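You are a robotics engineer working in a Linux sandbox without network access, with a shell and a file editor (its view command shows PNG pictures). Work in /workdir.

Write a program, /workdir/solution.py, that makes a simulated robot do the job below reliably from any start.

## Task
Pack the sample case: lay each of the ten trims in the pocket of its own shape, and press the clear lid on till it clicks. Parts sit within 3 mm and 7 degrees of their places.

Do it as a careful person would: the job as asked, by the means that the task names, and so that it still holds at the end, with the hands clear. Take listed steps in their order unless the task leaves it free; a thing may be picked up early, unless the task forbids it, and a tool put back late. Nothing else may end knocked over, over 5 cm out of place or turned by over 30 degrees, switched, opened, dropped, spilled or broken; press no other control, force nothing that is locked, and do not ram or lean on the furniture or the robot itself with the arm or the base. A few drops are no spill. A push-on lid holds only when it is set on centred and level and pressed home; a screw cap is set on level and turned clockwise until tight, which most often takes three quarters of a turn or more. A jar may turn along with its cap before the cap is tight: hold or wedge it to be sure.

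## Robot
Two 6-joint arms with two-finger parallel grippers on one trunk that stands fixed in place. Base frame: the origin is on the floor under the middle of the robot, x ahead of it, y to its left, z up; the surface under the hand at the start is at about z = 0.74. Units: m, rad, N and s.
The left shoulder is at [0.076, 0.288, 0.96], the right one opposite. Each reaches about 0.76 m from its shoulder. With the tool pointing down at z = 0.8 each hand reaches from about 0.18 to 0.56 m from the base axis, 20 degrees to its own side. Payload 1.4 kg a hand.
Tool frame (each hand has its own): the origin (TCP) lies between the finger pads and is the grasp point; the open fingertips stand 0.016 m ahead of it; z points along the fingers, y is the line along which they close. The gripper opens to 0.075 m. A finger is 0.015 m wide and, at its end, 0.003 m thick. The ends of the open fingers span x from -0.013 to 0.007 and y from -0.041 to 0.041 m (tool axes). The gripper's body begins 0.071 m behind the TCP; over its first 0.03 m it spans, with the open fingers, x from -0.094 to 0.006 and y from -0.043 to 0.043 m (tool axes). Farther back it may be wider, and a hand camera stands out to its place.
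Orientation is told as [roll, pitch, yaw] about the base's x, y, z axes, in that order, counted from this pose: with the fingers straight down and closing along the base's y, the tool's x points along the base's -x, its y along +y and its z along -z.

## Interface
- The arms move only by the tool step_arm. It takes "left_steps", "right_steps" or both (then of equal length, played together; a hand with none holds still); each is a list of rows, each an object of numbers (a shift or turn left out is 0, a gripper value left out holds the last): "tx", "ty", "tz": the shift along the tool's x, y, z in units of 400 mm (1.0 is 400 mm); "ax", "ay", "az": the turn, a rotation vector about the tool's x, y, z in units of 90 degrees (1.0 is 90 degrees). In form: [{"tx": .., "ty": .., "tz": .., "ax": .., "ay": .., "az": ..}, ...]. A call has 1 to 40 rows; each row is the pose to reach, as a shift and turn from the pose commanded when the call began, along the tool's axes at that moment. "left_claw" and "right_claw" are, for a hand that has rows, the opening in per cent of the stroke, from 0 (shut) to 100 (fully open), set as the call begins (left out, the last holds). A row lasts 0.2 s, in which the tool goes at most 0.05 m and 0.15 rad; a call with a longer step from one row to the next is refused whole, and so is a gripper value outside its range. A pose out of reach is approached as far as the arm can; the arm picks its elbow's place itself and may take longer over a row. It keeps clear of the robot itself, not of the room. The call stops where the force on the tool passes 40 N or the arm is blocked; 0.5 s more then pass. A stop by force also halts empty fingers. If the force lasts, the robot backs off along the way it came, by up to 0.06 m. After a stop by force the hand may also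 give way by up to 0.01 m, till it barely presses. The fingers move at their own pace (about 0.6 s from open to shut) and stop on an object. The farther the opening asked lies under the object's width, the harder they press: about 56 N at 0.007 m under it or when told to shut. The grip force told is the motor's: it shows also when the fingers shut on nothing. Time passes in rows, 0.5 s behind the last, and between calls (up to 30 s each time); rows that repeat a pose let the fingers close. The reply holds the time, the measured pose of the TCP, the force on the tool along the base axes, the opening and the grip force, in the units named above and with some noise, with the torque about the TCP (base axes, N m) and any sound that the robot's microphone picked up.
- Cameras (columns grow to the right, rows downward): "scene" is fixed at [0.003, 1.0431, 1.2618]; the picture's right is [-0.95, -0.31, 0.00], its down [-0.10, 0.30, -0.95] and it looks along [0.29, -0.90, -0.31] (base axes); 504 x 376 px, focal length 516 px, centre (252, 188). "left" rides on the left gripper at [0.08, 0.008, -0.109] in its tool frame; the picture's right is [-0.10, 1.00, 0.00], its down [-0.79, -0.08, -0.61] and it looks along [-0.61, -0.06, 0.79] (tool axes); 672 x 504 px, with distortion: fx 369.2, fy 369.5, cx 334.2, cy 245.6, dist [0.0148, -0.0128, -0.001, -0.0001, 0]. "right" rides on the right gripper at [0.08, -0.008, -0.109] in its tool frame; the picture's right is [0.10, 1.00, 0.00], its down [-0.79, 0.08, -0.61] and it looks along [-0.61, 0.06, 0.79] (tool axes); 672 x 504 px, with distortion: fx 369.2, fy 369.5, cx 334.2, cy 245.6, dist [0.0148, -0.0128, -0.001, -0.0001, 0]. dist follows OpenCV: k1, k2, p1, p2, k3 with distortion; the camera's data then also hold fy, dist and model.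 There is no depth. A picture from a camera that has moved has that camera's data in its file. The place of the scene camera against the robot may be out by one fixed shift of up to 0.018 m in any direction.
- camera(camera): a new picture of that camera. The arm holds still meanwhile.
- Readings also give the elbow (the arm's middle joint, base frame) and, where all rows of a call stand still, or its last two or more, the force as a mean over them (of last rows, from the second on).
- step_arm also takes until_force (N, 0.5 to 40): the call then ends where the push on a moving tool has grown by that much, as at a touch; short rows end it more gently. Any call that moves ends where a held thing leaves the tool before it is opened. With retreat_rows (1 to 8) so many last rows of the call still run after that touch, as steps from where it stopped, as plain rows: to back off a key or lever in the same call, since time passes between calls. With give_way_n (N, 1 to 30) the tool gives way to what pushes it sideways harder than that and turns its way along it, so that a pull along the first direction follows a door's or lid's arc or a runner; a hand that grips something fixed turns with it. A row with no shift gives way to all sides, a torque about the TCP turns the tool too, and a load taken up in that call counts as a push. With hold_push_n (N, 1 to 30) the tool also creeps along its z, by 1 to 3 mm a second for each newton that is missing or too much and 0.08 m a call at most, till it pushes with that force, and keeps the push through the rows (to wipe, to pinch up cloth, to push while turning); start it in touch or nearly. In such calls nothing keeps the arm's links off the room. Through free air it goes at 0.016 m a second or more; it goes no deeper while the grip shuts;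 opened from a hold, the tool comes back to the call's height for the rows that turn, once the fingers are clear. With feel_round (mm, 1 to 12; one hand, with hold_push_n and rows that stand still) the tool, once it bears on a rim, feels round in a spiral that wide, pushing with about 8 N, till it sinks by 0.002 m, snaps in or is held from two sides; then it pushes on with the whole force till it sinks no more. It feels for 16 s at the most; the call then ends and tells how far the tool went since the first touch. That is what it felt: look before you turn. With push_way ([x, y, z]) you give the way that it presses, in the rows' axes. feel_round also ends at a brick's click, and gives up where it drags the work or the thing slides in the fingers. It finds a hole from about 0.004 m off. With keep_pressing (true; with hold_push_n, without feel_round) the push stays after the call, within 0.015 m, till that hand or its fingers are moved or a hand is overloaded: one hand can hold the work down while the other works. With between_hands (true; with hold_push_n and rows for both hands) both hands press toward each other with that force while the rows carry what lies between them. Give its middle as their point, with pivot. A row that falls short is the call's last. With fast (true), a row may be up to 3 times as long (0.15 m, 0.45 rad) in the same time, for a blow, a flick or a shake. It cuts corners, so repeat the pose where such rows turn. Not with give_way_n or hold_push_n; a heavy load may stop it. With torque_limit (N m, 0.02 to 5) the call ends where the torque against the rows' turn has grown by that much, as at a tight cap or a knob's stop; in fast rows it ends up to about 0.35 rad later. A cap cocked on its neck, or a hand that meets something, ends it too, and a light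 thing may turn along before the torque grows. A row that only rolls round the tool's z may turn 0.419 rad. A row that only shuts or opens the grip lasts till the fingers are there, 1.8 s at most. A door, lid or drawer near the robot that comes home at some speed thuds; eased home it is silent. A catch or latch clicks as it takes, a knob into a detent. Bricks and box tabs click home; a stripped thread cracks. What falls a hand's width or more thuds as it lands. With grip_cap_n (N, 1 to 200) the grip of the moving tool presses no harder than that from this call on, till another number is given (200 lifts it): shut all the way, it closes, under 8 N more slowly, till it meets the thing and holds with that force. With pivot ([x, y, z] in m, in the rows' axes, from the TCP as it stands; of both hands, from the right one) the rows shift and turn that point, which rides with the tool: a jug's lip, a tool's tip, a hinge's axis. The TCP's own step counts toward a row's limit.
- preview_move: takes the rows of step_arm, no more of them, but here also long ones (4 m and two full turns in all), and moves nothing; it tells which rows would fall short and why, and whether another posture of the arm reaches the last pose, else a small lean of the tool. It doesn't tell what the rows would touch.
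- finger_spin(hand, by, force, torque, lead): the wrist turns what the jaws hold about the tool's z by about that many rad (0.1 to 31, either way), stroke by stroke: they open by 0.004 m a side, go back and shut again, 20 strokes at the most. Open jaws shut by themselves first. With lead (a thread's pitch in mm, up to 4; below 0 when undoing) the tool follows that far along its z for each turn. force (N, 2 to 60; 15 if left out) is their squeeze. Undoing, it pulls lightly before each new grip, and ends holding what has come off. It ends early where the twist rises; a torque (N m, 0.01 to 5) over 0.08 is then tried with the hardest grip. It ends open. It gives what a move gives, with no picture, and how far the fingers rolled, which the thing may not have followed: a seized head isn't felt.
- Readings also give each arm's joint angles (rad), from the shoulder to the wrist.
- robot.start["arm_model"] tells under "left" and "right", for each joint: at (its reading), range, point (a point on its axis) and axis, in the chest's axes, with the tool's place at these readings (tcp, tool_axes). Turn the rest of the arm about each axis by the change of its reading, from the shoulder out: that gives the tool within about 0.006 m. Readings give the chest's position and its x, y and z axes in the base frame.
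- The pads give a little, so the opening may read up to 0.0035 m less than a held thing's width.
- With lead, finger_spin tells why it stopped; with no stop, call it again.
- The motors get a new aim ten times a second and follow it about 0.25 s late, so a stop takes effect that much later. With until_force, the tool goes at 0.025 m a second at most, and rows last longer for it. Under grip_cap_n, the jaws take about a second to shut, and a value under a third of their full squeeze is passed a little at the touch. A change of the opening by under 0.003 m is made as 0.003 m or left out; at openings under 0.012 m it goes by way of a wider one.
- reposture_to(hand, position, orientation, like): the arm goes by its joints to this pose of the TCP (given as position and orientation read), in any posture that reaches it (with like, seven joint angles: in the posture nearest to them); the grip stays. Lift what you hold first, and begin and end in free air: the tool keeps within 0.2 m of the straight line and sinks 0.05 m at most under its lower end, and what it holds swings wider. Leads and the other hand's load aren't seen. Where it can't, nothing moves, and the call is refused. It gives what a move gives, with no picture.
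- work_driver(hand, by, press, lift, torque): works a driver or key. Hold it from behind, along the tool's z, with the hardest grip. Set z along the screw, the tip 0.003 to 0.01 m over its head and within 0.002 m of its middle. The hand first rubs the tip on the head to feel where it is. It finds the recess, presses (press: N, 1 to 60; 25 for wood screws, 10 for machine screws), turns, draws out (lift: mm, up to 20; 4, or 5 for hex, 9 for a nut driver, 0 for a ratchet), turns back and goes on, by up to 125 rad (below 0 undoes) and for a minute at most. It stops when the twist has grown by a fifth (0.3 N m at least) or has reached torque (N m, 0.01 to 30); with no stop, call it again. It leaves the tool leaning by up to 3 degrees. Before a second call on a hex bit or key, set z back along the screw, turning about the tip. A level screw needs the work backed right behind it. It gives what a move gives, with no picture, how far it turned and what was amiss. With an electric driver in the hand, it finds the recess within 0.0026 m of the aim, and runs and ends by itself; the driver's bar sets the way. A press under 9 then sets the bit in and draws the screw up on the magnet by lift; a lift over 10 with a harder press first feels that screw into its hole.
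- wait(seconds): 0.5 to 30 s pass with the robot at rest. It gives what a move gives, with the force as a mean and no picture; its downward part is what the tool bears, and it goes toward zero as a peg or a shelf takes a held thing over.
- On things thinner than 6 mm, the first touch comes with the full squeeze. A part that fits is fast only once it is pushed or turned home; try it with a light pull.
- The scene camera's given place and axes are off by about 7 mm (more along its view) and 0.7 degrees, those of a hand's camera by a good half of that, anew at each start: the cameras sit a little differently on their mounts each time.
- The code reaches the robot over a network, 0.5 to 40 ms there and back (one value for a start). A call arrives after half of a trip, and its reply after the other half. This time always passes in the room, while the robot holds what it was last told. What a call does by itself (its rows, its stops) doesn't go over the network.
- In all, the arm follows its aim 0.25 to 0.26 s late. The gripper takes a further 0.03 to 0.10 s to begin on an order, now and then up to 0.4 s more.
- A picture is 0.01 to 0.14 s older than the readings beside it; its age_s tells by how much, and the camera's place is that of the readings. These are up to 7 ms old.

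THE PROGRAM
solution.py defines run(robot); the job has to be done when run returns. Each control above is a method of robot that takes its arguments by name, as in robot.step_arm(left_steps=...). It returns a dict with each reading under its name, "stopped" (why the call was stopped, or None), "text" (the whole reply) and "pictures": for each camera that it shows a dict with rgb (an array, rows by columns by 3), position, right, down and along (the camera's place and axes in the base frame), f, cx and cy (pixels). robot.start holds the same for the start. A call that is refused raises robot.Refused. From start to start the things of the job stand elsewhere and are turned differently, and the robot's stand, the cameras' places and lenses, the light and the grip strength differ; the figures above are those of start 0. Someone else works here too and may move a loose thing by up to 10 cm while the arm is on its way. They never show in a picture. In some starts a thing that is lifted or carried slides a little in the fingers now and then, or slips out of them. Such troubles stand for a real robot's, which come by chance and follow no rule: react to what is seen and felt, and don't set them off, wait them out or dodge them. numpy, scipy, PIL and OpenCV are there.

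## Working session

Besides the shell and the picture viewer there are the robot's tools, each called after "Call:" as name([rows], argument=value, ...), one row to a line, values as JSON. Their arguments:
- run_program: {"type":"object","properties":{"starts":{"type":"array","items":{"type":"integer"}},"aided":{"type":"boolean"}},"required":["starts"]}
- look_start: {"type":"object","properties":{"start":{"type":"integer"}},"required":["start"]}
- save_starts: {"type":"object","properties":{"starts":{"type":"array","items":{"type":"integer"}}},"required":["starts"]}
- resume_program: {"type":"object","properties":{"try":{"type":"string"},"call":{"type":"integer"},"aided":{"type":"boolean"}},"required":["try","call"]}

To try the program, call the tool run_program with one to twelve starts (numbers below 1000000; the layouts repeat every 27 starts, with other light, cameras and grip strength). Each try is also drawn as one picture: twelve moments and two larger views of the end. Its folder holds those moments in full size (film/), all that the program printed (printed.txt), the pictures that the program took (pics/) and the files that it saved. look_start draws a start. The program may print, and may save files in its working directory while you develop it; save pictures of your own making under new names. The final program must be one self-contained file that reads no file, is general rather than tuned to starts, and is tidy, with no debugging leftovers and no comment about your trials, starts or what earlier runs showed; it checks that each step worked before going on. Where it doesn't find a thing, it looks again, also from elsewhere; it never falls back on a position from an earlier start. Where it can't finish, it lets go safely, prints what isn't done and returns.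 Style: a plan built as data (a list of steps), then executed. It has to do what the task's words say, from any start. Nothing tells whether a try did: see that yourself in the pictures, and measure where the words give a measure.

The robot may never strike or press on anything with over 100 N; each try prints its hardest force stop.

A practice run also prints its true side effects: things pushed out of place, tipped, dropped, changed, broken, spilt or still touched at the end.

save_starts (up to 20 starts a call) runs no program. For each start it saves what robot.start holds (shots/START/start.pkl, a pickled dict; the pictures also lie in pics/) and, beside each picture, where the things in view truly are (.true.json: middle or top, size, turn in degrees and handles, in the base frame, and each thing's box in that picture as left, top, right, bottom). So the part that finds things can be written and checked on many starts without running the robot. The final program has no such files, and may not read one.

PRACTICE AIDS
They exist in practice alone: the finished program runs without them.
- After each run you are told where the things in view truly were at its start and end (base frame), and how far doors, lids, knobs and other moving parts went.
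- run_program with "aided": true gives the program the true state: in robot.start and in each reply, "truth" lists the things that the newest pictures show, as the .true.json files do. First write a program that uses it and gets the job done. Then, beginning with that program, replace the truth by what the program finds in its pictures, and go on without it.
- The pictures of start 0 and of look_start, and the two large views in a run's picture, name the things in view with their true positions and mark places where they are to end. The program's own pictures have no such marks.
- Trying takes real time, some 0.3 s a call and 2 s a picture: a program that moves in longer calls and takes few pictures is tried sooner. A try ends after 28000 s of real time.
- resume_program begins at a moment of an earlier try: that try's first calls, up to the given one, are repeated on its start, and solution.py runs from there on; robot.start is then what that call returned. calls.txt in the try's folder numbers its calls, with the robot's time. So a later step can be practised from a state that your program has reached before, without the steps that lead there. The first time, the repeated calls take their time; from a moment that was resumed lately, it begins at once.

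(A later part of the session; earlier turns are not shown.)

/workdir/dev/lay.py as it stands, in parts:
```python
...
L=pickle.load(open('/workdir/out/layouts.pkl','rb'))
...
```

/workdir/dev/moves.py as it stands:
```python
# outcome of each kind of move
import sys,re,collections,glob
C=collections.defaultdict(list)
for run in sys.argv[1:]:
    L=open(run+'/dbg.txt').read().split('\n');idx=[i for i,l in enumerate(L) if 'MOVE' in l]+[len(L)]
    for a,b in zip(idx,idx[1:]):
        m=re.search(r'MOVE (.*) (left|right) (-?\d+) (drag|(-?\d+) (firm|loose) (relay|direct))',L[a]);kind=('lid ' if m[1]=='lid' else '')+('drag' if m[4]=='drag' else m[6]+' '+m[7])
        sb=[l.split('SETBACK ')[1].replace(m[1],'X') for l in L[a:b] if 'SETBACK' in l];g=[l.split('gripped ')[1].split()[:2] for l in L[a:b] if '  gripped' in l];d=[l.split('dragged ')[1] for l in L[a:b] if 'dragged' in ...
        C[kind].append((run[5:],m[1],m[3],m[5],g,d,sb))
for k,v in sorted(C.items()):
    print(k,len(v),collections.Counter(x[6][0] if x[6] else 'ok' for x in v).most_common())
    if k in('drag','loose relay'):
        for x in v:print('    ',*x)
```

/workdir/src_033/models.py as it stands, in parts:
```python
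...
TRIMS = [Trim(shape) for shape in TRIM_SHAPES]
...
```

```bash
cd /workdir; sed -n 1,150p src/models.py; cat dev/t15.py; cat dev/near.py; cat dev/common.py
```

```text
# -------------------------------------------------------------------- models

TABLE = 0.74
INSERT_TOP, POCKET_DEPTH, PRINT_DEPTH, POCKET_GAP = 0.021, 0.005, 0.0045, 1.7
INSERT, CASE_BASE = slot(0, 0, 249.7, 123.7, 0.5), slot(0, 0, 270, 144, 2)
FULL_OPEN, TIP_AHEAD = 0.075, 0.0155

# Cross-sections of a finger in mm: z, least x, greatest x, thickness.
FINGER = np.array([(15.5, -5, 6, 2.6), (1.4, -17.3, 6.1, 5.2), (-13, -31, 6.3, 7.9), (-62, -75, 6.5, 28.3)])
# The line that bounds a finger as its camera sees it: x, thickness, z.
FINGER_LINE = np.array([(6.44, 27.61, -60.43), (6.26, 7.89, -13.02), (6.01, 2.59, 15.84), (5.31, 0, 15.33),
                        (-5.09, 0, 15.23), (-17.3, 0, 1.44), (-31.06, 0.94, -13.51), (-55.7, 2.58, -41.33)])


def grid(centre, half, cell):
    """Points of a level grid round a centre, indexed [row, column] = [y, x]."""
    xs, ys = (np.arange(-round(h / cell), round(h / cell) + 1) * cell for h in np.broadcast_to(half, 2))
    return np.stack(np.broadcast_arrays(xs, ys[:, None], 0.0), -1) + centre


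def box(low, high):
    return np.array(list(itertools.product(*zip(low, high)))) / 1000


def finger_section(row, width, sign):
    z, x0, x1, thick = row
    return box((x0, 0, z), (x1, thick, z))[::2] * (1, sign, 1) + (0, sign * width / 2, 0)


def finger_edges(width):
    points, way = spaced(FINGER_LINE, 1.0, closed=False)
    edges = np.c_[points / 1000 + (0, width / 2, 0), way]
    return np.r_[edges, edges * (1, -1, 1, -1, 1, -1)]


def hide_hand(view, eye, width):
    """Marks the pixels that the hand covers; `eye` is the camera in the tool's frame."""
    for sign in (-1, 1):
        for a, b in zip(FINGER, FINGER[1:]):
            corners = np.r_[finger_section(a, width, sign), finger_section(b, width, sign)]
            view.fill_hull(view.clear, apply(inv(eye), corners), 0, 2)
    view.fill_hull(view.clear, apply(inv(eye), box((-94, -95, -100), (8, 95, -61))), 0, 2)


class Stencil:
    """A flat shape as a raster, for asking which points lie in it."""
    PER_MM = 5

    def __init__(self, outlines, holes=()):
        self.half = np.abs(np.vstack(outlines)).max(0) + 10
        self.image = np.zeros(np.ceil(2 * self.half[::-1] * self.PER_MM).astype(int), np.uint8)
        for polygons, value in ((outlines, 1), (holes, 0)):
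            for polygon in polygons:
                cv2.fillPoly(self.image, [np.round((polygon + self.half) * self.PER_MM * 16).astype(np.int32)],
                             value, shift=4)
        self.inward = (cv2.distanceTransform(self.image, cv2.DIST_L2, 5)
                       - cv2.distanceTransform(1 - self.image, cv2.DIST_L2, 5)) / self.PER_MM

    def depth(self, P):
        """How far, in mm, points given in m lie inside the shape."""
        uv = np.clip((P[..., :2] * 1000 + self.half) * self.PER_MM, 0, np.array(self.image.shape[::-1]) - 1)
        return sample(self.inward, uv, cv2.INTER_NEAREST)


def grown(outline, gap):
    points = (outline[:, None] + arc(0, 0, gap, 0, 345, 24)).reshape(-1, 2)
    return cv2.convexHull(points.astype(np.float32))[:, 0].astype(float)


def toward(eye, P, z):
    """Where the lines from the points to the eye cross the height z."""
    return P + (eye - P) * ((z - P[:, 2]) / (eye[2] - P[:, 2]))[:, None]


class CaseModel:
    """The case, with its origin in the middle of the insert's top."""

    def __init__(self):
        rims = [grown(shape.outline, POCKET_GAP) + shape.pocket for shape in TRIM_SHAPES]
        holes = [hole + shape.pocket for shape in TRIM_SHAPES for hole in shape.holes]
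        self.blocks = [(CASE_BASE, -INSERT_TOP, -0.010), (INSERT, -0.010, 0.0)]
        self.pockets = Stencil(rims)
        self.bright = Stencil([INSERT], rims)
        self.spots = Stencil(holes)
        self.top = np.vstack([level_edges(INSERT, 0, 2.0, flip=True)] + [level_edges(rim, 0, 1.5) for rim in rims])
        self.prints = np.vstack([level_edges(hole, -PRINT_DEPTH, 1.5, flip=True) for hole in holes])

    def edges(self, seen):
        open_to_view = self.pockets.depth(toward(inv(seen)[:3, 3], self.prints[:, :3], 0)) > 1.2
        return np.r_[self.top, self.prints[open_to_view]]

    def brightness(self, P):
        return (self.bright.depth(P) > 0) | (self.spots.depth(P) > 0)


CASE = CaseModel()


def box_surface(low, high, step):
    axes = [np.linspace(a, b, 2 + int((b - a) / step)) for a, b in zip(low, high)]
    points = np.array(list(itertools.product(*axes)))
    return points[np.any((points == low) | (points == high), 1)] / 1000


def finger_surface():
    levels = (15.5, 12, 8, 4, 0, -5, -11, -18, -26, -36, -48, -62)
    sections = [[np.interp(-z, -FINGER[:, 0], column) for column in FINGER.T] for z in levels]
    return np.array([(x, y, z) for z, x0, x1, thick in sections for y in (0, thick)
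                     for x in np.linspace(x0, x1, 2 + int((x1 - x0) / (4 + 0.1 * (16 - z))))]) / 1000


FINGER_SURFACE = finger_surface()
TIPS = box((-5, -2.6, 15.5), (6, 2.6, 15.5))
HAND_SURFACE = np.vstack([box_surface((-94, -52, -100), (7, 52, -71), 18),       # body
                          box_surface((-80, -35, -200), (-8, 35, -100), 30),     # wrist
                          box_surface((0, -20, -130), (72, 20, -108), 20),       # bracket
                          box_surface((77, -20, -130), (99, 20, -108), 12)])     # camera


def hand_surface(width):
    finger = FINGER_SURFACE + (0, width / 2, 0)
    return np.r_[finger, finger * (1, -1, 1), HAND_SURFACE]


@dataclass
class Grip:
    middle: np.ndarray      # of the closing line, level with the fingertips, in the part's frame
    turn: float
    width: float
    cost: float
    firm: bool              # whether it keeps the part square in the fingers
    skew: float             # by how much the part will turn as the fingers shut

    @property
    def opening(self):
        return min(FULL_OPEN, self.width + (0.016 if self.firm else 0.022))

    @property
    def release(self):
        return min(FULL_OPEN, self.width + 0.007)


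class Part:
    """A trim or the lid, with its origin in its underside. Blocks are (outline, foot, top), the gripped one last."""

    def __init__(self, shape, blocks, depth, tips):
        self.shape, self.name, self.blocks = shape, shape.name, blocks
        self.height = shape.height / 1000
        self.stencil = Stencil([shape.outline], shape.holes)
# planner on true layouts with calibrations of real runs: t15.py layout trim n
from lay import *
E=[]
for run in sorted(glob.glob('runs/03[01]_start*/log.pkl')):
    try:log,notes=pickle.load(open(run,'rb'));E.append([n[3] for n in notes if n[0]=='bench'][-1]['arms'])
    except Exception: pass
n,name=int(sys.argv[1]),sys.argv[2];part=[p for p in TRIMS+[LID] if p.name.startswith(name)][0]
for e in E:
    b=bench_of(n);arms=fake_arms(np.random.default_rng(0))
    for a in arms:a.errors=e[a.side][0]
    b.packed={p:p.seats[0] for p in TRIMS if p is not part};b.loose={LID:b.loose[LID],part:b.loose[part]}
    if len(sys.argv)>3: r=np.random.default_rng().normal(size=3);b.loose[part]=b.loose[part]@flat(r[0]*.002,r[1]*.002,0,r[2]*float(sys.argv[3]))
    t0=time.time();m=Planner(b,arms,part).next_move(b.loose[part])
    print(m and (m.hold.arm.side,round(np.degrees(m.hold.lean)),round(float(m.cost),1),'drag' if m.hold.grip is None else m.hold.grip.firm,m.seat is None),round(time.time()-t0))
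# near.py RUN "thing" c0 c1 : how near the hand comes to a thing's first box along the commanded rows
from common import *
load('geom','shapes','view','models','find','arm')
run,name=sys.argv[1:3];c0,c1=map(int,sys.argv[3:5])
log,notes=pickle.load(open(f'runs/{run}/log.pkl','rb'));t=truth(log,100)[name];E=[n[3] for n in notes if n[0]=='bench'][-1]['arms'];print(t['centre'],t['size'],t['foot_top_z'])
r=max(t['size'][:2])/2
for i in range(c0,c1):
    n,kw,rep=log[i]
    if n!='step_arm':continue
    s='left' if 'left_steps' in kw else 'right';q=joints_from_reading(s,rep[s+'_joint angles']);T=true_tool(Posture(s,q,q*0,forward(s,q)),E[s][0])
    H=hand_surface(rep[s+'_width']);P=apply(T,H);d=np.hypot(np.maximum(np.linalg.norm(P[:,:2]-t['centre'][:2],axis=1)-r,0),np.maximum(P[:,2]-t['foot_top_z'][1],0));j=d.argmin()
    print(i,s,len(kw[s+'_steps']),T[:3,3],'gap %.3f'%d[j],H[j],rep[s+'_contact_force'],rep.get('heard') or '')
import sys,pickle,json,glob,os
sys.path+=['/workdir/dev','/workdir/src']
from geom import *
from mont import mont
from plot import panel
np.set_printoptions(precision=3,suppress=True,linewidth=200)
def shots(run):
    L=pickle.load(open(f'/workdir/runs/{run}/log.pkl','rb'));out=[]
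    for name,kw,r,meta in L:
        if name=='camera' and kw['camera']!='scene':
            h=kw['camera'];out.append((h,r['pictures'][h],r,meta))
    return out
def Kof(p): return np.array([[p['f'],0,p['cx']],[0,p['fy'],p['cy']],[0,0,1]])
def proj(p,Pc):
    x=Pc[...,0]/Pc[...,2];y=Pc[...,1]/Pc[...,2];k1,k2,p1,p2,k3=p['dist'];r=x*x+y*y;g=1+r*(k1+r*(k2+r*k3))
    return np.stack([p['f']*(x*g+2*p1*x*y+p2*(r+2*x*x))+p['cx'],p['fy']*(y*g+p1*(r+2*y*y)+2*p2*x*y)+p['cy']],-1)
def ortho(p,Tco,z,xr,yr,res,img=None):
    X,Y=np.meshgrid(np.arange(xr[0]+res/2,xr[1],res),np.arange(yr[1]-res/2,yr[0],-res))
    Pc=apply(Tco,np.stack([X,Y,X*0+z],-1));ok=(Pc[...,2]>.02)&(np.hypot(Pc[...,0],Pc[...,1])<1.3*Pc[...,2])
    uv=proj(p,Pc).astype(np.float32);uv[~ok]=-99
    return cv2.remap(p['rgb'] if img is None else img,uv[...,0],uv[...,1],cv2.INTER_CUBIC),uv
def load(*mods):
    g=sys._getframe(1).f_globals
    for m in mods: exec(compile(open(f'/workdir/src/{m}.py').read(),f'/workdir/src/{m}.py','exec'),g)
def readlog(run):
    log,notes=pickle.load(open(f'/workdir/runs/{run}/log.pkl','rb'))
    files=[f for f in sorted(glob.glob(f'/workdir/runs/{run}/pics/*.png'),key=lambda f:int(os.path.basename(f).split('_')[0])) if not os.path.basename(f).startswith('000_')]
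    cams=[r for n,kw,r in log if n=='camera']
    for r,f in zip(cams,files[len(files)-len(cams):]):
        for p in r['pictures'].values(): p['rgb']=cv2.imread(f)[...,::-1].copy();p['file']=f
    return log,notes
class Done(BaseException): pass
class Replay:
    replay=True
    class Refused(Exception): pass
    def __init__(s,run,stop=None): s.log,s.notes=readlog(run);s.start=s.log[0][2];s.i=0;s.stop=stop or len(s.log)-1
    def __getattr__(s,name):
        def call(**kw):
            s.i+=1
            if s.i>s.stop: raise Done()
            assert s.log[s.i][0]==name,(s.i,name,s.log[s.i][0])
            return s.log[s.i][2]
        return call
def truth(log,upto=None):
    T={}
    for n,kw,r in log[:upto]:
        for t in r.get('truth',[]):T[t['name']]=t
    return T
def tpose(t,z=None): return flat(t['centre'][0],t['centre'][1],t['foot_top_z'][0] if z is None else z,np.radians(t['yaw']))
def loadsurv(n,g):
    V,T,A,case,arms=pickle.load(open(f'/workdir/out/surv_{n}.pkl','rb'));out=[]
    for d in V:
        v=g['View'].__new__(g['View']);v.__dict__.update(d);v.rgb=v.rgb.astype(np.float32);v.grey=v.rgb.mean(2);v.posture=g['Posture'](**v.posture);out.append(v)
        v.tint=np.log(cv2.GaussianBlur(v.rgb,(0,0),.7)+4)@g['TINT_AXES']
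    P=g['grid']((0,0,0),(.12,.06),.002).reshape(-1,3);P=P[g['CASE'].bright.depth(P)>2]
    for h in SIDE:
        vs=[v for v in out if v.posture.side==h];w=g['median_tint'](vs,apply(case,P))
        for v in vs:v.white=w
    return out,T,A,case,arms
```

```bash
cd /workdir; sed -n 150,231p src/models.py; cat dev/lay.py; cat dev/lidreach.py | head -30; cat dev/sb.py
```

```text
        self.stencil = Stencil([shape.outline], shape.holes)
        points = grid((0, 0, self.height), np.abs(shape.outline).max(0) / 1000, 0.001).reshape(-1, 3)
        self.face = points[self.stencil.depth(points) > 0.9]
        rim = spaced(grown(blocks[0][0], 0.05), 4.0)[0] / 1000
        self.rim = np.c_[rim, np.zeros(len(rim))]
        self.centre = self.rim.mean(0)
        self.body = np.vstack([self.rim * scale for scale in (1, 0.85, 0.7, 0.5, 0.3, 0.1)])
        self.radius = np.linalg.norm(rim, axis=1).max()
        self.seats = [flat(*np.divide(shape.pocket, 1000), -depth, math.radians(turn)) for turn in shape.turns]
        self.grips = [self.grip(turn, point, tips, 0.15 * rank, True) for rank, (turn, point) in enumerate(shape.grips)]

    def grip(self, degrees, point, tips, cost, firm, skew=0):
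        turn = math.radians(degrees + skew)
        line = (spaced(self.shape.outline, 0.5)[0] - point) @ rz(turn)[:2, :2]
        reach = line[np.abs(line[:, 1]) < 6, 0] / 1000
        middle = np.r_[np.divide(point, 1000), tips] + rz(turn)[:, 0] * (reach.max() + reach.min()) / 2
        return Grip(middle, turn, np.ptp(reach), cost, firm, math.radians(skew))


def block_corners(block):
    outline, foot, top = block
    return np.vstack([np.c_[outline / 1000, np.full(len(outline), z)] for z in (foot, top)])


class Trim(Part):
    ROUNDING, CLEAR = 0.001, 0.015

    def __init__(self, shape):
        super().__init__(shape, [(grown(shape.outline, 0.05), 0.0, shape.height / 1000)], POCKET_DEPTH,
                         max(0.0053, shape.height / 1000 - 0.0065))
        self.walls = np.vstack([level_edges(shape.outline, 0, 1.0)]
                               + [level_edges(hole, 0, 1.0, flip=True) for hole in shape.holes])
        self.grips += [self.grip(turn, point, POCKET_DEPTH + 0.002, 1.0, True)
                       for turn, point in shape.grips[::len(shape.grips) // 4 or 1] if shape.height < 13]
        for turn in np.arange(0, 180, 7.5):
            aslant = min(abs((turn - firm + 90) % 180 - 90) for firm, _ in shape.grips)
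            if aslant > 5:
                self.grips.append(self.grip(turn, 1000 * self.centre[:2], 0.004, min(1 + (aslant / 10) ** 2, 4.5), False))

    def edges(self, seen, feet=True):
        """The top edges of the walls, and the feet of those that face the camera and are not hidden."""
        eye, r, foot, way = inv(seen)[:3, 3], self.ROUNDING, self.walls[:, :3], self.walls[:, 3:]
        out = np.cross(way, UP)
        sight = eye - foot - UP * self.height / 2
        angle = np.arctan2((sight * out).sum(1), sight[:, 2])[:, None]
        facing = angle[:, 0] > 0
        rim = foot + out * r * (np.cos(angle) - 1) + UP * (np.where(angle > 0, r, self.height - r) - r * np.sin(angle))
        crest = foot - 0.15 * r * out + UP * (self.height - 0.3 * r)
        hidden = np.max([self.stencil.depth(toward(eye, foot, self.height * part)) + 1.5 * part
                         for part in (0.25, 0.5, 0.75, 1.0)], 0) >= 0
        return np.r_[np.c_[rim, way][~facing | (~hidden & feet)], np.c_[crest, way][angle[:, 0] > 0.2]]


class Lid(Part):
    """The clear lid, known by the outlines of its top plate and of its dark, rounded handle."""
    PLATE, TOP, ROUNDING, CLEAR = slot(0, 0, 258, 132, 0.5), 0.024, 0.003, 0.026

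    def __init__(self, shape):
        super().__init__(shape, [(self.PLATE, 0.0, self.TOP), (shape.outline, self.TOP, shape.height / 1000)],
                         0.009, 0.030)
        self.plate = level_edges(self.PLATE, self.TOP - 0.0005, 3.0)
        self.core = box((-32, -5, 27), (32, 5, 45))
        self.grips += [self.grip(90, (x, 0), 0.038, 1.0 + (skew / 20) ** 2, False, skew)
                       for skew in (0, -15, 15, -30, 30, -42, 42) for x in (-24, 24)]
        self.grips += [self.grip(0, (0, side * y), 0.038, 1.5 + y / 2, False) for y in (2, 6, 9) for side in (-1, 1)]

    def edges(self, seen, feet=True):
        eye = inv(seen)[:3, 3]
        rays = apply(seen, self.core)
        spots = (rays[:, :2] / np.maximum(rays[:, 2:], 0.01)).astype(np.float32)
        order = cv2.convexHull(spots, clockwise=True, returnPoints=False)[:, 0]
        sights = eye - self.plate[:, :3]
        parts = [self.plate[sights[:, 2] > 0.2 * np.linalg.norm(sights, axis=1)]]
        for a, b in zip(self.core[order], np.roll(self.core[order], -1, 0)):
            points, along = spaced([a, b], 0.0015, closed=False)
            out = np.cross(a - eye, b - a)
            parts.append(np.c_[points + self.ROUNDING * out / np.linalg.norm(out), along])
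        return np.vstack(parts)


TRIMS = [Trim(shape) for shape in TRIM_SHAPES]
LID = Lid(HANDLE_SHAPE)
from common import *
load('geom','shapes','view','models','find','arm','calib','bench','plan')
L=pickle.load(open('/workdir/out/layouts.pkl','rb'))
def fake_arms(rng):
    arms=[]
    for s in SIDE:
        a=Arm.__new__(Arm);a.side=s;e=ERROR_MEAN.copy();e[3:6]=rng.normal(0,1,3)*(.04,.02,.04);e[9]=.255*e[3];a.errors=e;arms.append(a)
    return arms
def bench_of(n):
    T=L[n];b=Bench();b.relief[:]=0;b.relief[b.POINTS[...,0]<.15]=.06
    b.case=tpose(T['sample case'],.761)
    for p in TRIMS+[LID]: b.loose[p]=tpose(T['sample case lid' if p is LID else p.name])
    names={p.name for p in TRIMS}|{'sample case','sample case lid'}
    for k,t in T.items():
        if k not in names:
            c=apply(tpose(t),box(np.array(t['size'])*-500,np.array(t['size'])*500))
            cv2.fillConvexPoly(b.relief,cv2.convexHull(np.round(b.cells(c)).astype(np.int32)),t['foot_top_z'][1]-.74+.005)
    b.corners=b.blocks()
    return b
def rad(P): return min(np.hypot(P[0,3]-.06,P[1,3]-y) for y in (.3,-.3))
if __name__=='__main__':
  for n in [int(a) for a in sys.argv[1:]]:
    b=bench_of(n);arms=fake_arms(np.random.default_rng(n));t0=time.time();out=''
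    todo=sorted(TRIMS,key=lambda p:rad(b.loose[p]))+[LID];fails=[]
    for p in todo:
        s=''
        for k in range(3):
            m=Planner(b,arms,p).next_move(b.loose[p])
            if not m: s+='X';b2=copy.copy(b);b2.loose={p:b.loose[p]};fails.append((p.name,float(round(rad(b.loose[p]),3)),bool(Planner(b,arms,p).takes(b.loose[p])),bool(Planner(b2,arms,p).takes(b.loose[p]))));break
            s+='%s%d'%(m.hold.arm.side[0],round(np.degrees(m.hold.lean)))
            if m.seat is not None: del b.loose[p];b.packed[p]=m.seat;break
            b.loose[p]=m.place
        out+=s+' '
    print(n,out,fails,'%.0fs'%(time.time()-t0),flush=True)
from lay import *
E=pickle.load(open('out/errs.pkl','rb'));E.sort(key=lambda e:e[2][9])
b=Bench();b.relief[:]=0;b.case=flat(.3,-.3,.761,0)
def arm_of(e):
    a=Arm.__new__(Arm);a.side=e[1];a.errors=e[2];return a
base=list(LID.grips)
hi=lambda turns,x,z:[LID.grip(90+t,(s*x,0),z,1,False) for t in turns for s in(-1,1)]
ln=lambda z:[LID.grip(0,(0,y),z,1,False) for y in(-3,3)]
sets={"now":(base,LEANS)}
for e in (E[0],E[len(E)//4],E[len(E)//2],E[-2]):
    a=arm_of(e);print(e[0],e[1],np.round(e[2][[3,9]]*1e3))
    for name,(g,leans) in sets.items():
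        LID.grips=g;LEANS=leans;H=holds_of(LID,[a]);row=[]
        for yaw in (0,15,30,45,60,75,90):
            lo,hi_=.62,.8
            for _ in range(6):
                r=(lo+hi_)/2;P=flat(.06+r,.3*SIDE[a.side],.74,math.radians(yaw));b.loose={LID:P};t=Terrain(b,[LID])
                ok=any(pose_cost(a,P@h.tool,h.grip.opening,t)<99 and can_land(a,P@h.tool,h.grip.opening) for h in H)
                lo,hi_=(r,hi_) if ok else (lo,r)
            row.append(round(lo*1e3))
        print('  ',name,row)
# sb.py RUN [pattern] : the lines of each move that ended in a setback
import sys,re
for run in sys.argv[1].split(','):
    L=[l for l in open(f'/workdir/runs/{run}/dbg.txt').read().split('\n') if not re.search('  case |sync|press 0|FAILED',l)]
    for i,l in enumerate(L):
        if 'SETBACK' in l and (len(sys.argv)<3 or re.search(sys.argv[2],l)):
            j=max(k for k in range(i) if 'MOVE' in L[k]);print('--',run);print('\n'.join(x[:135] for x in L[j:i+1]))
```

```bash
cd /workdir; cat > dev/clutter.py <<'E'
from lay import *
names={p.name for p in TRIMS}|{'sample case','sample case lid'}
for n in range(27):
    T=L[n];out=[]
    for k,t in T.items():
        if k in names: continue
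        c=np.array(t['centre'][:2]);r=max(t['size'][:2])/2
        d,who=min((np.linalg.norm(np.array(T[m]['centre'][:2])-c)-r,m) for m in names if 'case' not in m)
        out.append('%s(%.2f,%.2f) %dx%dx%d d%d'%(k.split()[-1],*c,*(np.array(t['size'])*1e3),d*1e3))
    print(n,' | '.join(out))
E
PYTHONPATH=$PYTHONPATH:dev python dev/clutter.py
```

```text
0 hood(0.28,-0.34) 59x59x20 d71 | ring(0.38,-0.36) 59x59x18 d107 | drum(0.47,-0.36) 83x60x72 d67 | button(0.32,0.30) 23x16x28 d216
1 spring(0.33,0.51) 11x11x17 d338 | button(0.33,0.35) 23x16x28 d210
2 hood(0.34,-0.19) 59x59x20 d79 | button(0.33,0.45) 23x16x28 d103 | button(0.37,0.45) 23x16x28 d66 | holder(0.35,0.47) 92x92x10 d58
3 hood(0.39,-0.29) 59x59x20 d44 | button(0.38,0.35) 23x16x28 d60 | button(0.42,0.35) 23x16x28 d107 | button(0.38,0.40) 23x16x28 d84
4 button(0.33,0.35) 23x16x28 d59 | button(0.37,0.35) 23x16x28 d75 | rotor(0.31,-0.45) 43x43x14 d262 | nut(0.31,-0.52) 23x23x14 d336
5 button(0.32,0.35) 23x16x28 d79 | button(0.28,0.35) 23x16x28 d101 | hood(0.28,-0.29) 59x59x20 d98 | holder(0.30,0.38) 92x92x10 d75
6 button(0.32,0.40) 23x16x28 d97 | button(0.28,0.40) 23x16x28 d114 | button(0.32,0.45) 23x16x28 d144 | holder(0.30,0.42) 92x92x10 d91
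7 hood(0.39,-0.34) 59x59x20 d102 | spring(0.38,0.51) 11x11x17 d286
8 button(0.27,0.35) 23x16x28 d89 | button(0.23,0.35) 23x16x28 d110 | hood(0.23,-0.29) 59x59x20 d104 | ring(0.33,-0.31) 59x59x18 d100
9 hood(0.28,-0.24) 59x59x20 d54 | ring(0.38,-0.26) 59x59x18 d96 | drum(0.47,-0.26) 83x60x72 d73 | disc(0.25,-0.32) 51x51x10 d150
10 hood(0.28,-0.24) 59x59x20 d103 | ring(0.38,-0.26) 59x59x18 d130 | drum(0.47,-0.26) 83x60x72 d133 | disc(0.25,-0.32) 51x51x10 d199
11 hood(0.39,-0.34) 59x59x20 d110 | ring(0.48,-0.36) 59x59x18 d95 | button(0.38,0.30) 23x16x28 d84 | button(0.42,0.30) 23x16x28 d80
12 hood(0.28,-0.24) 59x59x20 d134 | ring(0.38,-0.26) 59x59x18 d100 | drum(0.47,-0.26) 83x60x72 d73 | button(0.32,0.40) 23x16x28 d107
13 button(0.33,0.25) 23x16x28 d99 | button(0.37,0.25) 23x16x28 d111 | hood(0.34,-0.39) 59x59x20 d81 | holder(0.35,0.28) 92x92x10 d92
14 spring(0.28,0.46) 11x11x17 d244 | holder(0.28,0.44) 150x40x9 d162
15 hood(0.34,-0.19) 59x59x20 d98 | ring(0.43,-0.21) 59x59x18 d121 | disc(0.30,-0.27) 51x51x10 d186 | button(0.33,0.45) 23x16x28 d121
16 hood(0.28,-0.19) 59x59x20 d129 | ring(0.38,-0.21) 59x59x18 d84 | drum(0.47,-0.21) 83x60x72 d75 | button(0.32,0.45) 23x16x28 d113
17 hood(0.34,-0.19) 59x59x20 d54 | ring(0.43,-0.21) 59x59x18 d122 | disc(0.30,-0.27) 51x51x10 d133 | drum(0.52,-0.21) 83x60x72 d77
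18 spring(0.28,0.46) 11x11x17 d312 | holder(0.28,0.44) 150x40x9 d232
19 rotor(0.26,-0.45) 43x43x14 d251 | nut(0.26,-0.52) 23x23x14 d325 | disc(0.25,-0.37) 51x51x10 d171 | base(0.40,-0.51) 220x120x78 d213
20 button(0.32,0.35) 23x16x28 d82 | button(0.28,0.35) 23x16x28 d72 | holder(0.30,0.38) 92x92x10 d63 | button(0.32,0.40) 23x16x28 d127
21 hood(0.23,-0.29) 59x59x20 d108 | ring(0.33,-0.31) 59x59x18 d96 | drum(0.42,-0.31) 83x60x72 d81 | button(0.27,0.35) 23x16x28 d133
22 spring(0.33,0.39) 11x11x17 d209
23 button(0.38,0.45) 23x16x28 d126 | button(0.38,0.40) 23x16x28 d78 | spring(0.38,0.57) 11x11x17 d253
24 hood(0.34,-0.19) 59x59x20 d150 | button(0.37,0.45) 23x16x28 d73 | button(0.33,0.45) 23x16x28 d97 | disc(0.30,-0.27) 51x51x10 d232
25 hood(0.28,-0.29) 59x59x20 d72 | ring(0.38,-0.31) 59x59x18 d83 | drum(0.47,-0.31) 83x60x72 d82 | button(0.28,0.40) 23x16x28 d148
26 button(0.33,0.30) 23x16x28 d69 | button(0.37,0.30) 23x16x28 d80 | hood(0.34,-0.34) 59x59x20 d71 | holder(0.35,0.33) 92x92x10 d63
```

```bash
cd /workdir; cat dev/grips.py; PYTHONPATH=$PYTHONPATH:dev python dev/moves.py runs/03[1-4]_start*; PYTHONPATH=$PYTHONPATH:dev python dev/grips.py runs/03[1-4]_start* | grep -i loose
```

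```text
import sys,re,collections
C=collections.defaultdict(list)
for run in sys.argv[1:]:
    try:L=open(run+'/dbg.txt').read().split('\n')
    except Exception: continue
    idx=[i for i,l in enumerate(L) if 'MOVE' in l]+[len(L)]
    for a,b in zip(idx,idx[1:]):
        m=re.search(r'MOVE (.*) (left|right) (-?\d+) (-?\d+) (firm) (relay|direct)',L[a])
        g=[l.split('gripped ')[1].split()[:2] for l in L[a:b] if '  gripped' in l]
        if not m or not g: continue
        d=(float(g[0][0])-float(g[0][1]))*1e3;slip=any('left the tool' in l for l in L[a:b]);again=any('held again True' in l for l in L[a:b])
        C[m[1],0 if m[1]=='round ring' else int(m[4])].append('%s:%.0f%s%s'%(m[3],d,'S'*slip,'a'*again))
for k,v in sorted(C.items()): print(k,len(v),' '.join(x for x in v if not re.fullmatch(r'(0|10|20|-12):-[012]',x)))
drag 68 [('ok', 52), ('the X is not where it was', 13), ('the X did not follow the fingertips', 3)]
     031_start11 strap slider 46 None [] ['[-0.0037 0.0052 -0.0001] [-0.0069 0.0188 0]'] []
     031_start11 bell cord end 56 None [] ['[-0.0024 -0.0009 0.0004] [-0.0111 0.01 0]'] ['the X did not follow the fingertips']
     031_start11 bell cord end 51 None [] ['[-0.0142 0.0023 0.0007] [-0.0144 0.0045 0]'] []
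     031_start11 bell cord end 51 None [] ['[-0.0159 0.002 0.0005] [-0.0144 0.0045 0]'] []
     031_start11 bell cord end 51 None [] ['[-0.0144 0.0021 0.0006] [-0.0144 0.0045 0]'] []
     031_start24 strap hook 51 None [] ['[-0.0203 -0.0026 -0.0005] [-0.0225 0.0004 0]'] []
     031_start24 strap hook 51 None [] ['[-0.0232 0.0033 0.0004] [-0.0248 -0.0009 0]'] []
     031_start31 wedge cord lock 46 None [] ['[-0.0032 0.0094 0.0004] [-0.0054 0.0205 0]'] []
     031_start31 wedge cord lock 40 None [] ['[-0.0043 0.0092 0.0003] [-0.0056 0.0204 0]'] []
     031_start31 wedge cord lock 40 None [] ['[-0.0041 0.0147 0.0005] [-0.0058 0.0204 0]'] []
     031_start42 strap hook 56 None [] ['[-0.0178 -0.0057 -0.0001] [-0.0209 -0.0081 0]'] []
     031_start43 ladder lock 51 None [] ['[-0.0182 0.0004 0.0005] [-0.0247 0.0004 0]'] []
     031_start49 round ring 46 None [] ['[-0.0132 -0.0071 0.0011] [-0.0139 -0.0126 0]'] []
     031_start49 round ring 40 None [] ['[-0.0167 -0.0041 0.0008] [-0.0179 -0.0055 0]'] []
     033_start69 bell cord end 56 None [] ['[-0.0087 -0.0016 -0.0001] [-0.0124 -0.008 0]'] []
     033_start69 bell cord end 56 None [] ['[-0.0099 -0.003 -0.0001] [-0.0123 -0.008 0]'] []
     033_start69 bell cord end 51 None [] ['[-0.0063 -0.0018 -0.0001] [-0.0124 -0.008 0]'] []
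     033_start69 bell cord end 56 None [] ['[-0.0093 -0.002 0.0001] [-0.0124 -0.0079 0]'] []
     033_start69 bell cord end 51 None [] ['[-0.0094 -0.0023 0] [-0.0125 -0.0079 0]'] []
     033_start69 bell cord end 46 None [] ['[-0.0006 0.0006 0.0001] [-0.0125 -0.0079 0]'] ['the X did not follow the fingertips']
     033_start69 bell cord end 56 None [] ['[-0.011 -0.0034 0.0002] [-0.0125 -0.0079 0]'] []
     033_start69 bell cord end 51 None [] ['[-0.0093 -0.0041 0] [-0.0125 -0.0079 0]'] []
     033_start69 bell cord end 32 None [] ['[-0.0089 0.0017 0] [-0.0122 -0.0015 0]'] []
     033_start69 bell cord end 32 None [] ['[-0.0091 -0.0031 0] [-0.0125 -0.0078 0]'] []
     033_start69 bell cord end 32 None [] ['[-0.0082 -0.0008 0.0002] [-0.0125 -0.0078 0]'] []
     033_start69 strap hook 56 None [] ['[-0.0152 -0.0092 -0.0007] [-0.0209 -0.008 0]'] []
     033_start69 strap hook 51 None [] ['[-0.0149 -0.0076 -0.0004] [-0.0208 -0.0079 0]'] []
     033_start75 wedge cord lock 32 None [] [] ['the X is not where it was']
     033_start75 wedge cord lock 32 None [] [] ['the X is not where it was']
     033_start75 wedge cord lock 32 None [] [] ['the X is not where it was']
     033_start75 wedge cord lock 32 None [] [] ['the X is not where it was']
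     033_start75 wedge cord lock 32 None [] [] ['the X is not where it was']
     033_start75 wedge cord lock 32 None [] [] ['the X is not where it was']
     033_start75 wedge cord lock 32 None [] [] ['the X is not where it was']
     033_start75 wedge cord lock 32 None [] [] ['the X is not where it was']
     033_start75 wedge cord lock 32 None [] [] ['the X is not where it was']
     033_start75 wedge cord lock 32 None [] [] ['the X is not where it was']
     033_start75 wedge cord lock 32 None [] [] ['the X is not where it was']
     033_start75 wedge cord lock 32 None [] [] ['the X is not where it was']
     033_start75 wedge cord lock 32 None [] [] ['the X is not where it was']
     033_start75 wedge cord lock 32 None [] ['[-0.0124 0.0105 -0.0004] [-0.0142 0.0156 0]'] []
     033_start75 wedge cord lock 40 None [] ['[-0.0106 0.0033 -0.0006] [-0.0146 0.0152 0]'] []
     034_start60 wedge cord lock 20 None [] ['[-0.0133 -0.0019 -0.0002] [-0.0173 0.0026 0]'] []
     034_start60 wedge cord lock 32 None [] ['[-0.012 -0.0003 0] [-0.0175 0.0025 0]'] []
     034_start60 wedge cord lock 20 None [] ['[-0.0121 -0.0009 -0.0002] [-0.0172 0.0023 0]'] []
     034_start60 wedge cord lock 20 None [] ['[-0.013 -0.0007 -0.0002] [-0.0168 0.0022 0]'] []
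     034_start60 wedge cord lock 20 None [] ['[-0.0097 -0.0041 -0.0001] [-0.0124 -0.0041 0]'] []
     034_start60 wedge cord lock 20 None [] ['[-0.0118 -0.0058 -0.0004] [-0.0133 -0.0044 0]'] []
     034_start60 wedge cord lock 20 None [] ['[-0.0127 -0.0038 -0.0004] [-0.0133 -0.0043 0]'] []
     034_start60 wedge cord lock 20 None [] ['[-0.0127 -0.0055 -0.0005] [-0.0132 -0.0043 0]'] []
     034_start60 wedge cord lock 32 None [] ['[-0.0081 0.0144 0.0003] [-0.0126 0.0181 0]'] []
     034_start60 wedge cord lock 20 None [] ['[-0.0089 0.0153 0.0003] [-0.0126 0.0181 0]'] []
     034_start60 wedge cord lock 20 None [] ['[-0.01 0.0143 0.0003] [-0.0126 0.018 0]'] []
     034_start60 wedge cord lock 20 None [] ['[-0.0083 0.0159 0.0004] [-0.0126 0.018 0]'] []
     034_start60 wedge cord lock 20 None [] ['[-0.0074 0.019 0.0004] [-0.0126 0.0179 0]'] []
     034_start60 wedge cord lock 20 None [] ['[-0.0083 0.02 0.0005] [-0.0128 0.0178 0]'] []
     034_start60 wedge cord lock 20 None [] ['[-0.0078 0.0203 0.0003] [-0.013 0.0177 0]'] []
     034_start60 wedge cord lock 20 None [] ['[-0.0087 0.0191 0.0001] [-0.0132 0.0176 0]'] []
     034_start60 wedge cord lock 20 None [] ['[-0.0101 -0.0116 -0.0004] [-0.0133 -0.0125 0]'] []
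     034_start60 wedge cord lock 20 None [] ['[-0.0122 0.0124 0] [-0.018 0.0104 0]'] []
     034_start60 wedge cord lock 20 None [] ['[-0.0103 0.0017 0] [-0.016 0.0015 0]'] []
     034_start60 wedge cord lock 20 None [] ['[-0.0099 -0.0133 -0.0003] [-0.0128 -0.014 0]'] []
     034_start60 wedge cord lock 20 None [] ['[-0.0131 0.014 0] [-0.0176 0.0117 0]'] []
     034_start60 wedge cord lock 20 None [] ['[-0.0176 -0.0119 -0.0002] [-0.0123 -0.0151 0]'] []
     034_start60 wedge cord lock 20 None [] ['[-0.017 0.0057 0.0002] [-0.0181 0.0039 0]'] []
     034_start60 wedge cord lock 46 None [] ['[-0.0186 0.0128 0] [-0.0186 0.0048 0]'] []
     034_start77 strap hook 46 None [] ['[-0.0071 -0.0023 0.0009] [-0.0248 0.0059 0]'] ['the X did not follow the fingertips']
     034_start77 strap hook 56 None [] ['[-0.0187 -0.0189 0.0009] [-0.0219 -0.0044 0]'] []
firm direct 277 [('ok', 268), ('the X is not where it was', 5), ('the X was not gripped', 1), ('the X is not as it should be in the hand', 1), ('stopped in row 4 (left hand): the held thing left the tool; the commanded pose is now the measured one', 1), ('stopped in row 12 (left hand): the held thing left the tool; the commanded pose is now the measured one', 1)]
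firm relay 60 [('ok', 53), ('the X is not where it was', 4), ('the hand does not get down to the X', 1), ('stopped in row 5 (left hand): the held thing left the tool; the commanded pose is now the measured one', 1), ('the X was not gripped', 1)]
lid firm direct 25 [('ok', 25)]
lid firm relay 11 [('ok', 11)]
lid loose relay 6 [('ok', 4), ('stopped in row 4 (left hand): the held thing left the tool; the commanded pose is now the measured one', 1), ('the X has moved', 1)]
loose relay 30 [('ok', 13), ('the X was not gripped', 4), ('the X is not where it was', 4), ('the hand does not get down to the X', 4), ('stopped in row 4 (right hand): the held thing left the tool; the commanded pose is now the measured one', 1), ('stopped in row 14 (left hand): the held thing left the tool; the commanded pose is now the measured one', 1), ('stopped in row 12 (left hand): the held thing left the tool; the commanded pose is now the measured one', 1), ('the lid is not where it was', 1), ('the hand does not get over the X', 1)]
     031_start1 oval cord lock -12 150 [['0.0183', '0.0293']] [] []
     031_start11 ladder lock 51 120 [['0.0383', '0.046']] [] ['stopped in row 4 (right hand): the held thing left the tool; the commanded pose is now the measured one']
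     031_start11 strap slider 51 135 [['0.0365', '0.0378']] [] ['stopped in row 14 (left hand): the held thing left the tool; the commanded pose is now the measured one']
     031_start24 strap slider 41 150 [['0.0371', '0.0383']] [] []
     031_start24 strap hook 51 135 [['0', '0.0444']] [] ['the X was not gripped']
     031_start31 wedge cord lock 41 105 [] [] ['the X is not where it was']
     031_start31 wedge cord lock 41 105 [] [] ['the X is not where it was']
     031_start31 wedge cord lock 41 105 [] [] ['the X is not where it was']
     031_start39 wedge cord lock -24 150 [['0.0241', '0.0313']] [] ['stopped in row 12 (left hand): the held thing left the tool; the commanded pose is now the measured one']
     031_start39 ladder lock 51 135 [['0.0432', '0.0446']] [] []
     031_start42 strap hook 51 135 [] [] ['the hand does not get down to the X']
     031_start42 strap hook 51 120 [] [] ['the lid is not where it was']
     031_start42 strap hook 51 120 [['0.0476', '0.0489']] [] []
     031_start43 strap slider 41 135 [] [] ['the hand does not get down to the X']
     031_start43 strap slider 41 120 [['0.0221', '0.0344']] [] ['the X was not gripped']
     031_start43 ladder lock 51 45 [] [] ['the hand does not get down to the X']
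     031_start43 ladder lock 51 45 [] [] ['the hand does not get over the X']
     031_start43 ladder lock 51 60 [] [] ['the hand does not get down to the X']
     031_start43 ladder lock 51 30 [['0.0419', '0.0428']] [] []
     031_start49 wedge cord lock 41 45 [['0.0361', '0.036']] [] []
     033_start56 strap hook 51 7 [['0.0067', '0.0096']] [] ['the X is not where it was']
     033_start68 ladder lock 51 82 [['0.0385', '0.0417']] [] []
     033_start69 bell cord end 51 7 [['0.0179', '0.0199']] [] []
     033_start69 strap hook 51 98 [['0.0465', '0.0477']] [] []
     033_start72 strap slider 51 172 [['0.0314', '0.0348']] [] []
     034_start62 half-round ring -24 142 [['0.0349', '0.0363']] [] []
     034_start62 strap hook -24 53 [['0.0464', '0.0473']] [] []
     034_start77 strap hook 51 105 [['0.0108', '0.0486']] [] ['the X was not gripped']
     034_start77 strap hook 51 120 [['0', '0.0489']] [] ['the X was not gripped']
     034_start80 oval cord lock 41 7 [['0.0304', '0.0317']] [] []
```

```bash
cd /workdir; grep -nE "MOVE|SETBACK|FAILED|dragged|gripped|found" runs/034_start77/dbg.txt | tail -32 | cut -c1-150; echo; grep -nE "MOVE|SETBACK|FAILED|found lid|refit lid" runs/034_start61/dbg.txt | tail -22 | cut -c1-150
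```

```text
132:394s c282 p66 MOVE strap slider left 20 90 firm direct 0.5449
138:419s c295 p68   gripped 0.0222 0.024 54.8
157:447s c319 p74 MOVE half-round ring left 20 90 firm direct 0.5495
163:467s c331 p76   gripped 0.0263 0.028 54.9
175:488s c349 p80 MOVE ladder lock right 20 0 firm direct 1.4933
181:514s c362 p82   gripped 0.0316 0.033 55
193:531s c380 p86 MOVE strap hook right 46 drag 4.3334
198:557s c397 p89 found strap hook 0.9019 [0.6994 -0.17 0.7406] -44 0.0007
199:557s c397 p89   dragged [-0.0071 -0.0023 0.0009] [-0.0248 0.0059 0]
200:557s c397 p89 SETBACK the strap hook did not follow the fingertips
201:557s c397 p89 FAILED lay the strap hook in its pocket the strap hook did not follow the fingertips
202:557s c397 p89 MOVE strap hook right 51 105 loose relay 9.8553
208:583s c411 p91   gripped 0.0108 0.0486 54.9
209:584s c413 p91 SETBACK the strap hook was not gripped
210:584s c413 p91 FAILED lay the strap hook in its pocket the strap hook was not gripped
212:617s c433 p94 found strap hook 0.7943 [0.7245 -0.1614 0.7401] -29 0.0007
213:617s c433 p94 MOVE strap hook right 51 120 loose relay 10.5216
219:644s c448 p96   gripped 0 0.0489 35.9
220:645s c450 p96 SETBACK the strap hook was not gripped
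221:645s c450 p96 FAILED lay the strap hook in its pocket the strap hook was not gripped
223:678s c470 p99 found strap hook 0.74 [0.7517 -0.1624 0.7406] -79 0.0022
224:678s c470 p99 MOVE strap hook right 56 drag 6.9742
230:711s c492 p102 found strap hook 0.8298 [0.7272 -0.1821 0.7409] -88 0.0051
231:711s c492 p102   dragged [-0.0187 -0.0189 0.0009] [-0.0219 -0.0044 0]
232:711s c492 p102 MOVE strap hook right 51 0 firm relay 6.8483
241:748s c512 p104   gripped 0.0067 0.0118 54.9
247:770s c528 p106 MOVE strap hook left 20 90 firm direct 1.0125
253:799s c545 p108   gripped 0.0455 0.047 55.4
283:859s c589 p119 MOVE lid left 46 0 loose relay 7.3466
289:891s c604 p121   gripped 0.0692 0.07 54.8
294:913s c620 p123 MOVE lid left -12 90 firm direct 0.2878
299:931s c630 p125   gripped 0.0156 0.016 55.2

136:454s c323 p68 MOVE strap hook right 20 0 firm relay 3.1812
148:500s c354 p72 MOVE strap hook right 0 90 firm direct 0
165:539s c384 p78 MOVE oval cord lock left 28 0 firm direct 1.3261
184:582s c417 p84 MOVE half-round ring left 28 90 firm direct 1.0636
201:616s c445 p90 MOVE strap slider right 35 0 firm direct 2.0267
220:660s c476 p96 MOVE round ring right 46 75 firm relay 5.0308
232:722s c506 p100 MOVE round ring right 0 0 firm direct 0.0203
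266:816s c561 p112 FAILED press the lid on the lid cannot be reached
269:860s c590 p119 found lid 0.6761 [0.7485 0.0873 0.7406] 83 0.0112
270:860s c590 p119 MOVE lid left 65 0 loose relay 11.0849
271:866s c593 p120   refit lid 0.67 0.25 0.67 [-0.6 -0.5 0.3 -22.2 -1.5 106.3]
272:866s c593 p120 SETBACK the lid has moved
273:866s c593 p120 FAILED press the lid on the lid has moved
294:927s c627 p128 FAILED press the lid on the lid cannot be reached
297:974s c658 p135 found lid 0.7578 [0.7472 0.088 0.7406] 84 0.0033
298:974s c658 p135 MOVE lid left 65 0 loose relay 11.0959
299:979s c661 p136   refit lid 0.7 0.48 0.67 [-1.4 -3.3 -0.8 -31.1 1.2 12.8]
301:985s c664 p137   refit lid 0.98 0 0.81 [0.3 -0.2 -0.2 -10.8 -2.8 -6.9]
307:1015s c684 p139   refit lid 0.8 0.52 0.6 [0 -0.4 -0.5 -4.7 -6.5 12.5]
308:1015s c684 p139 MOVE lid left 20 90 firm direct 0.5962
309:1021s c687 p140   refit lid 0.96 0.96 0.68 [0.8 0.8 0.3 2.9 -0.7 -1.7]
311:1026s c690 p141   refit lid 0.89 0.89 0.65 [0.4 0.8 0.2 1.9 -0.6 -0.2]
```

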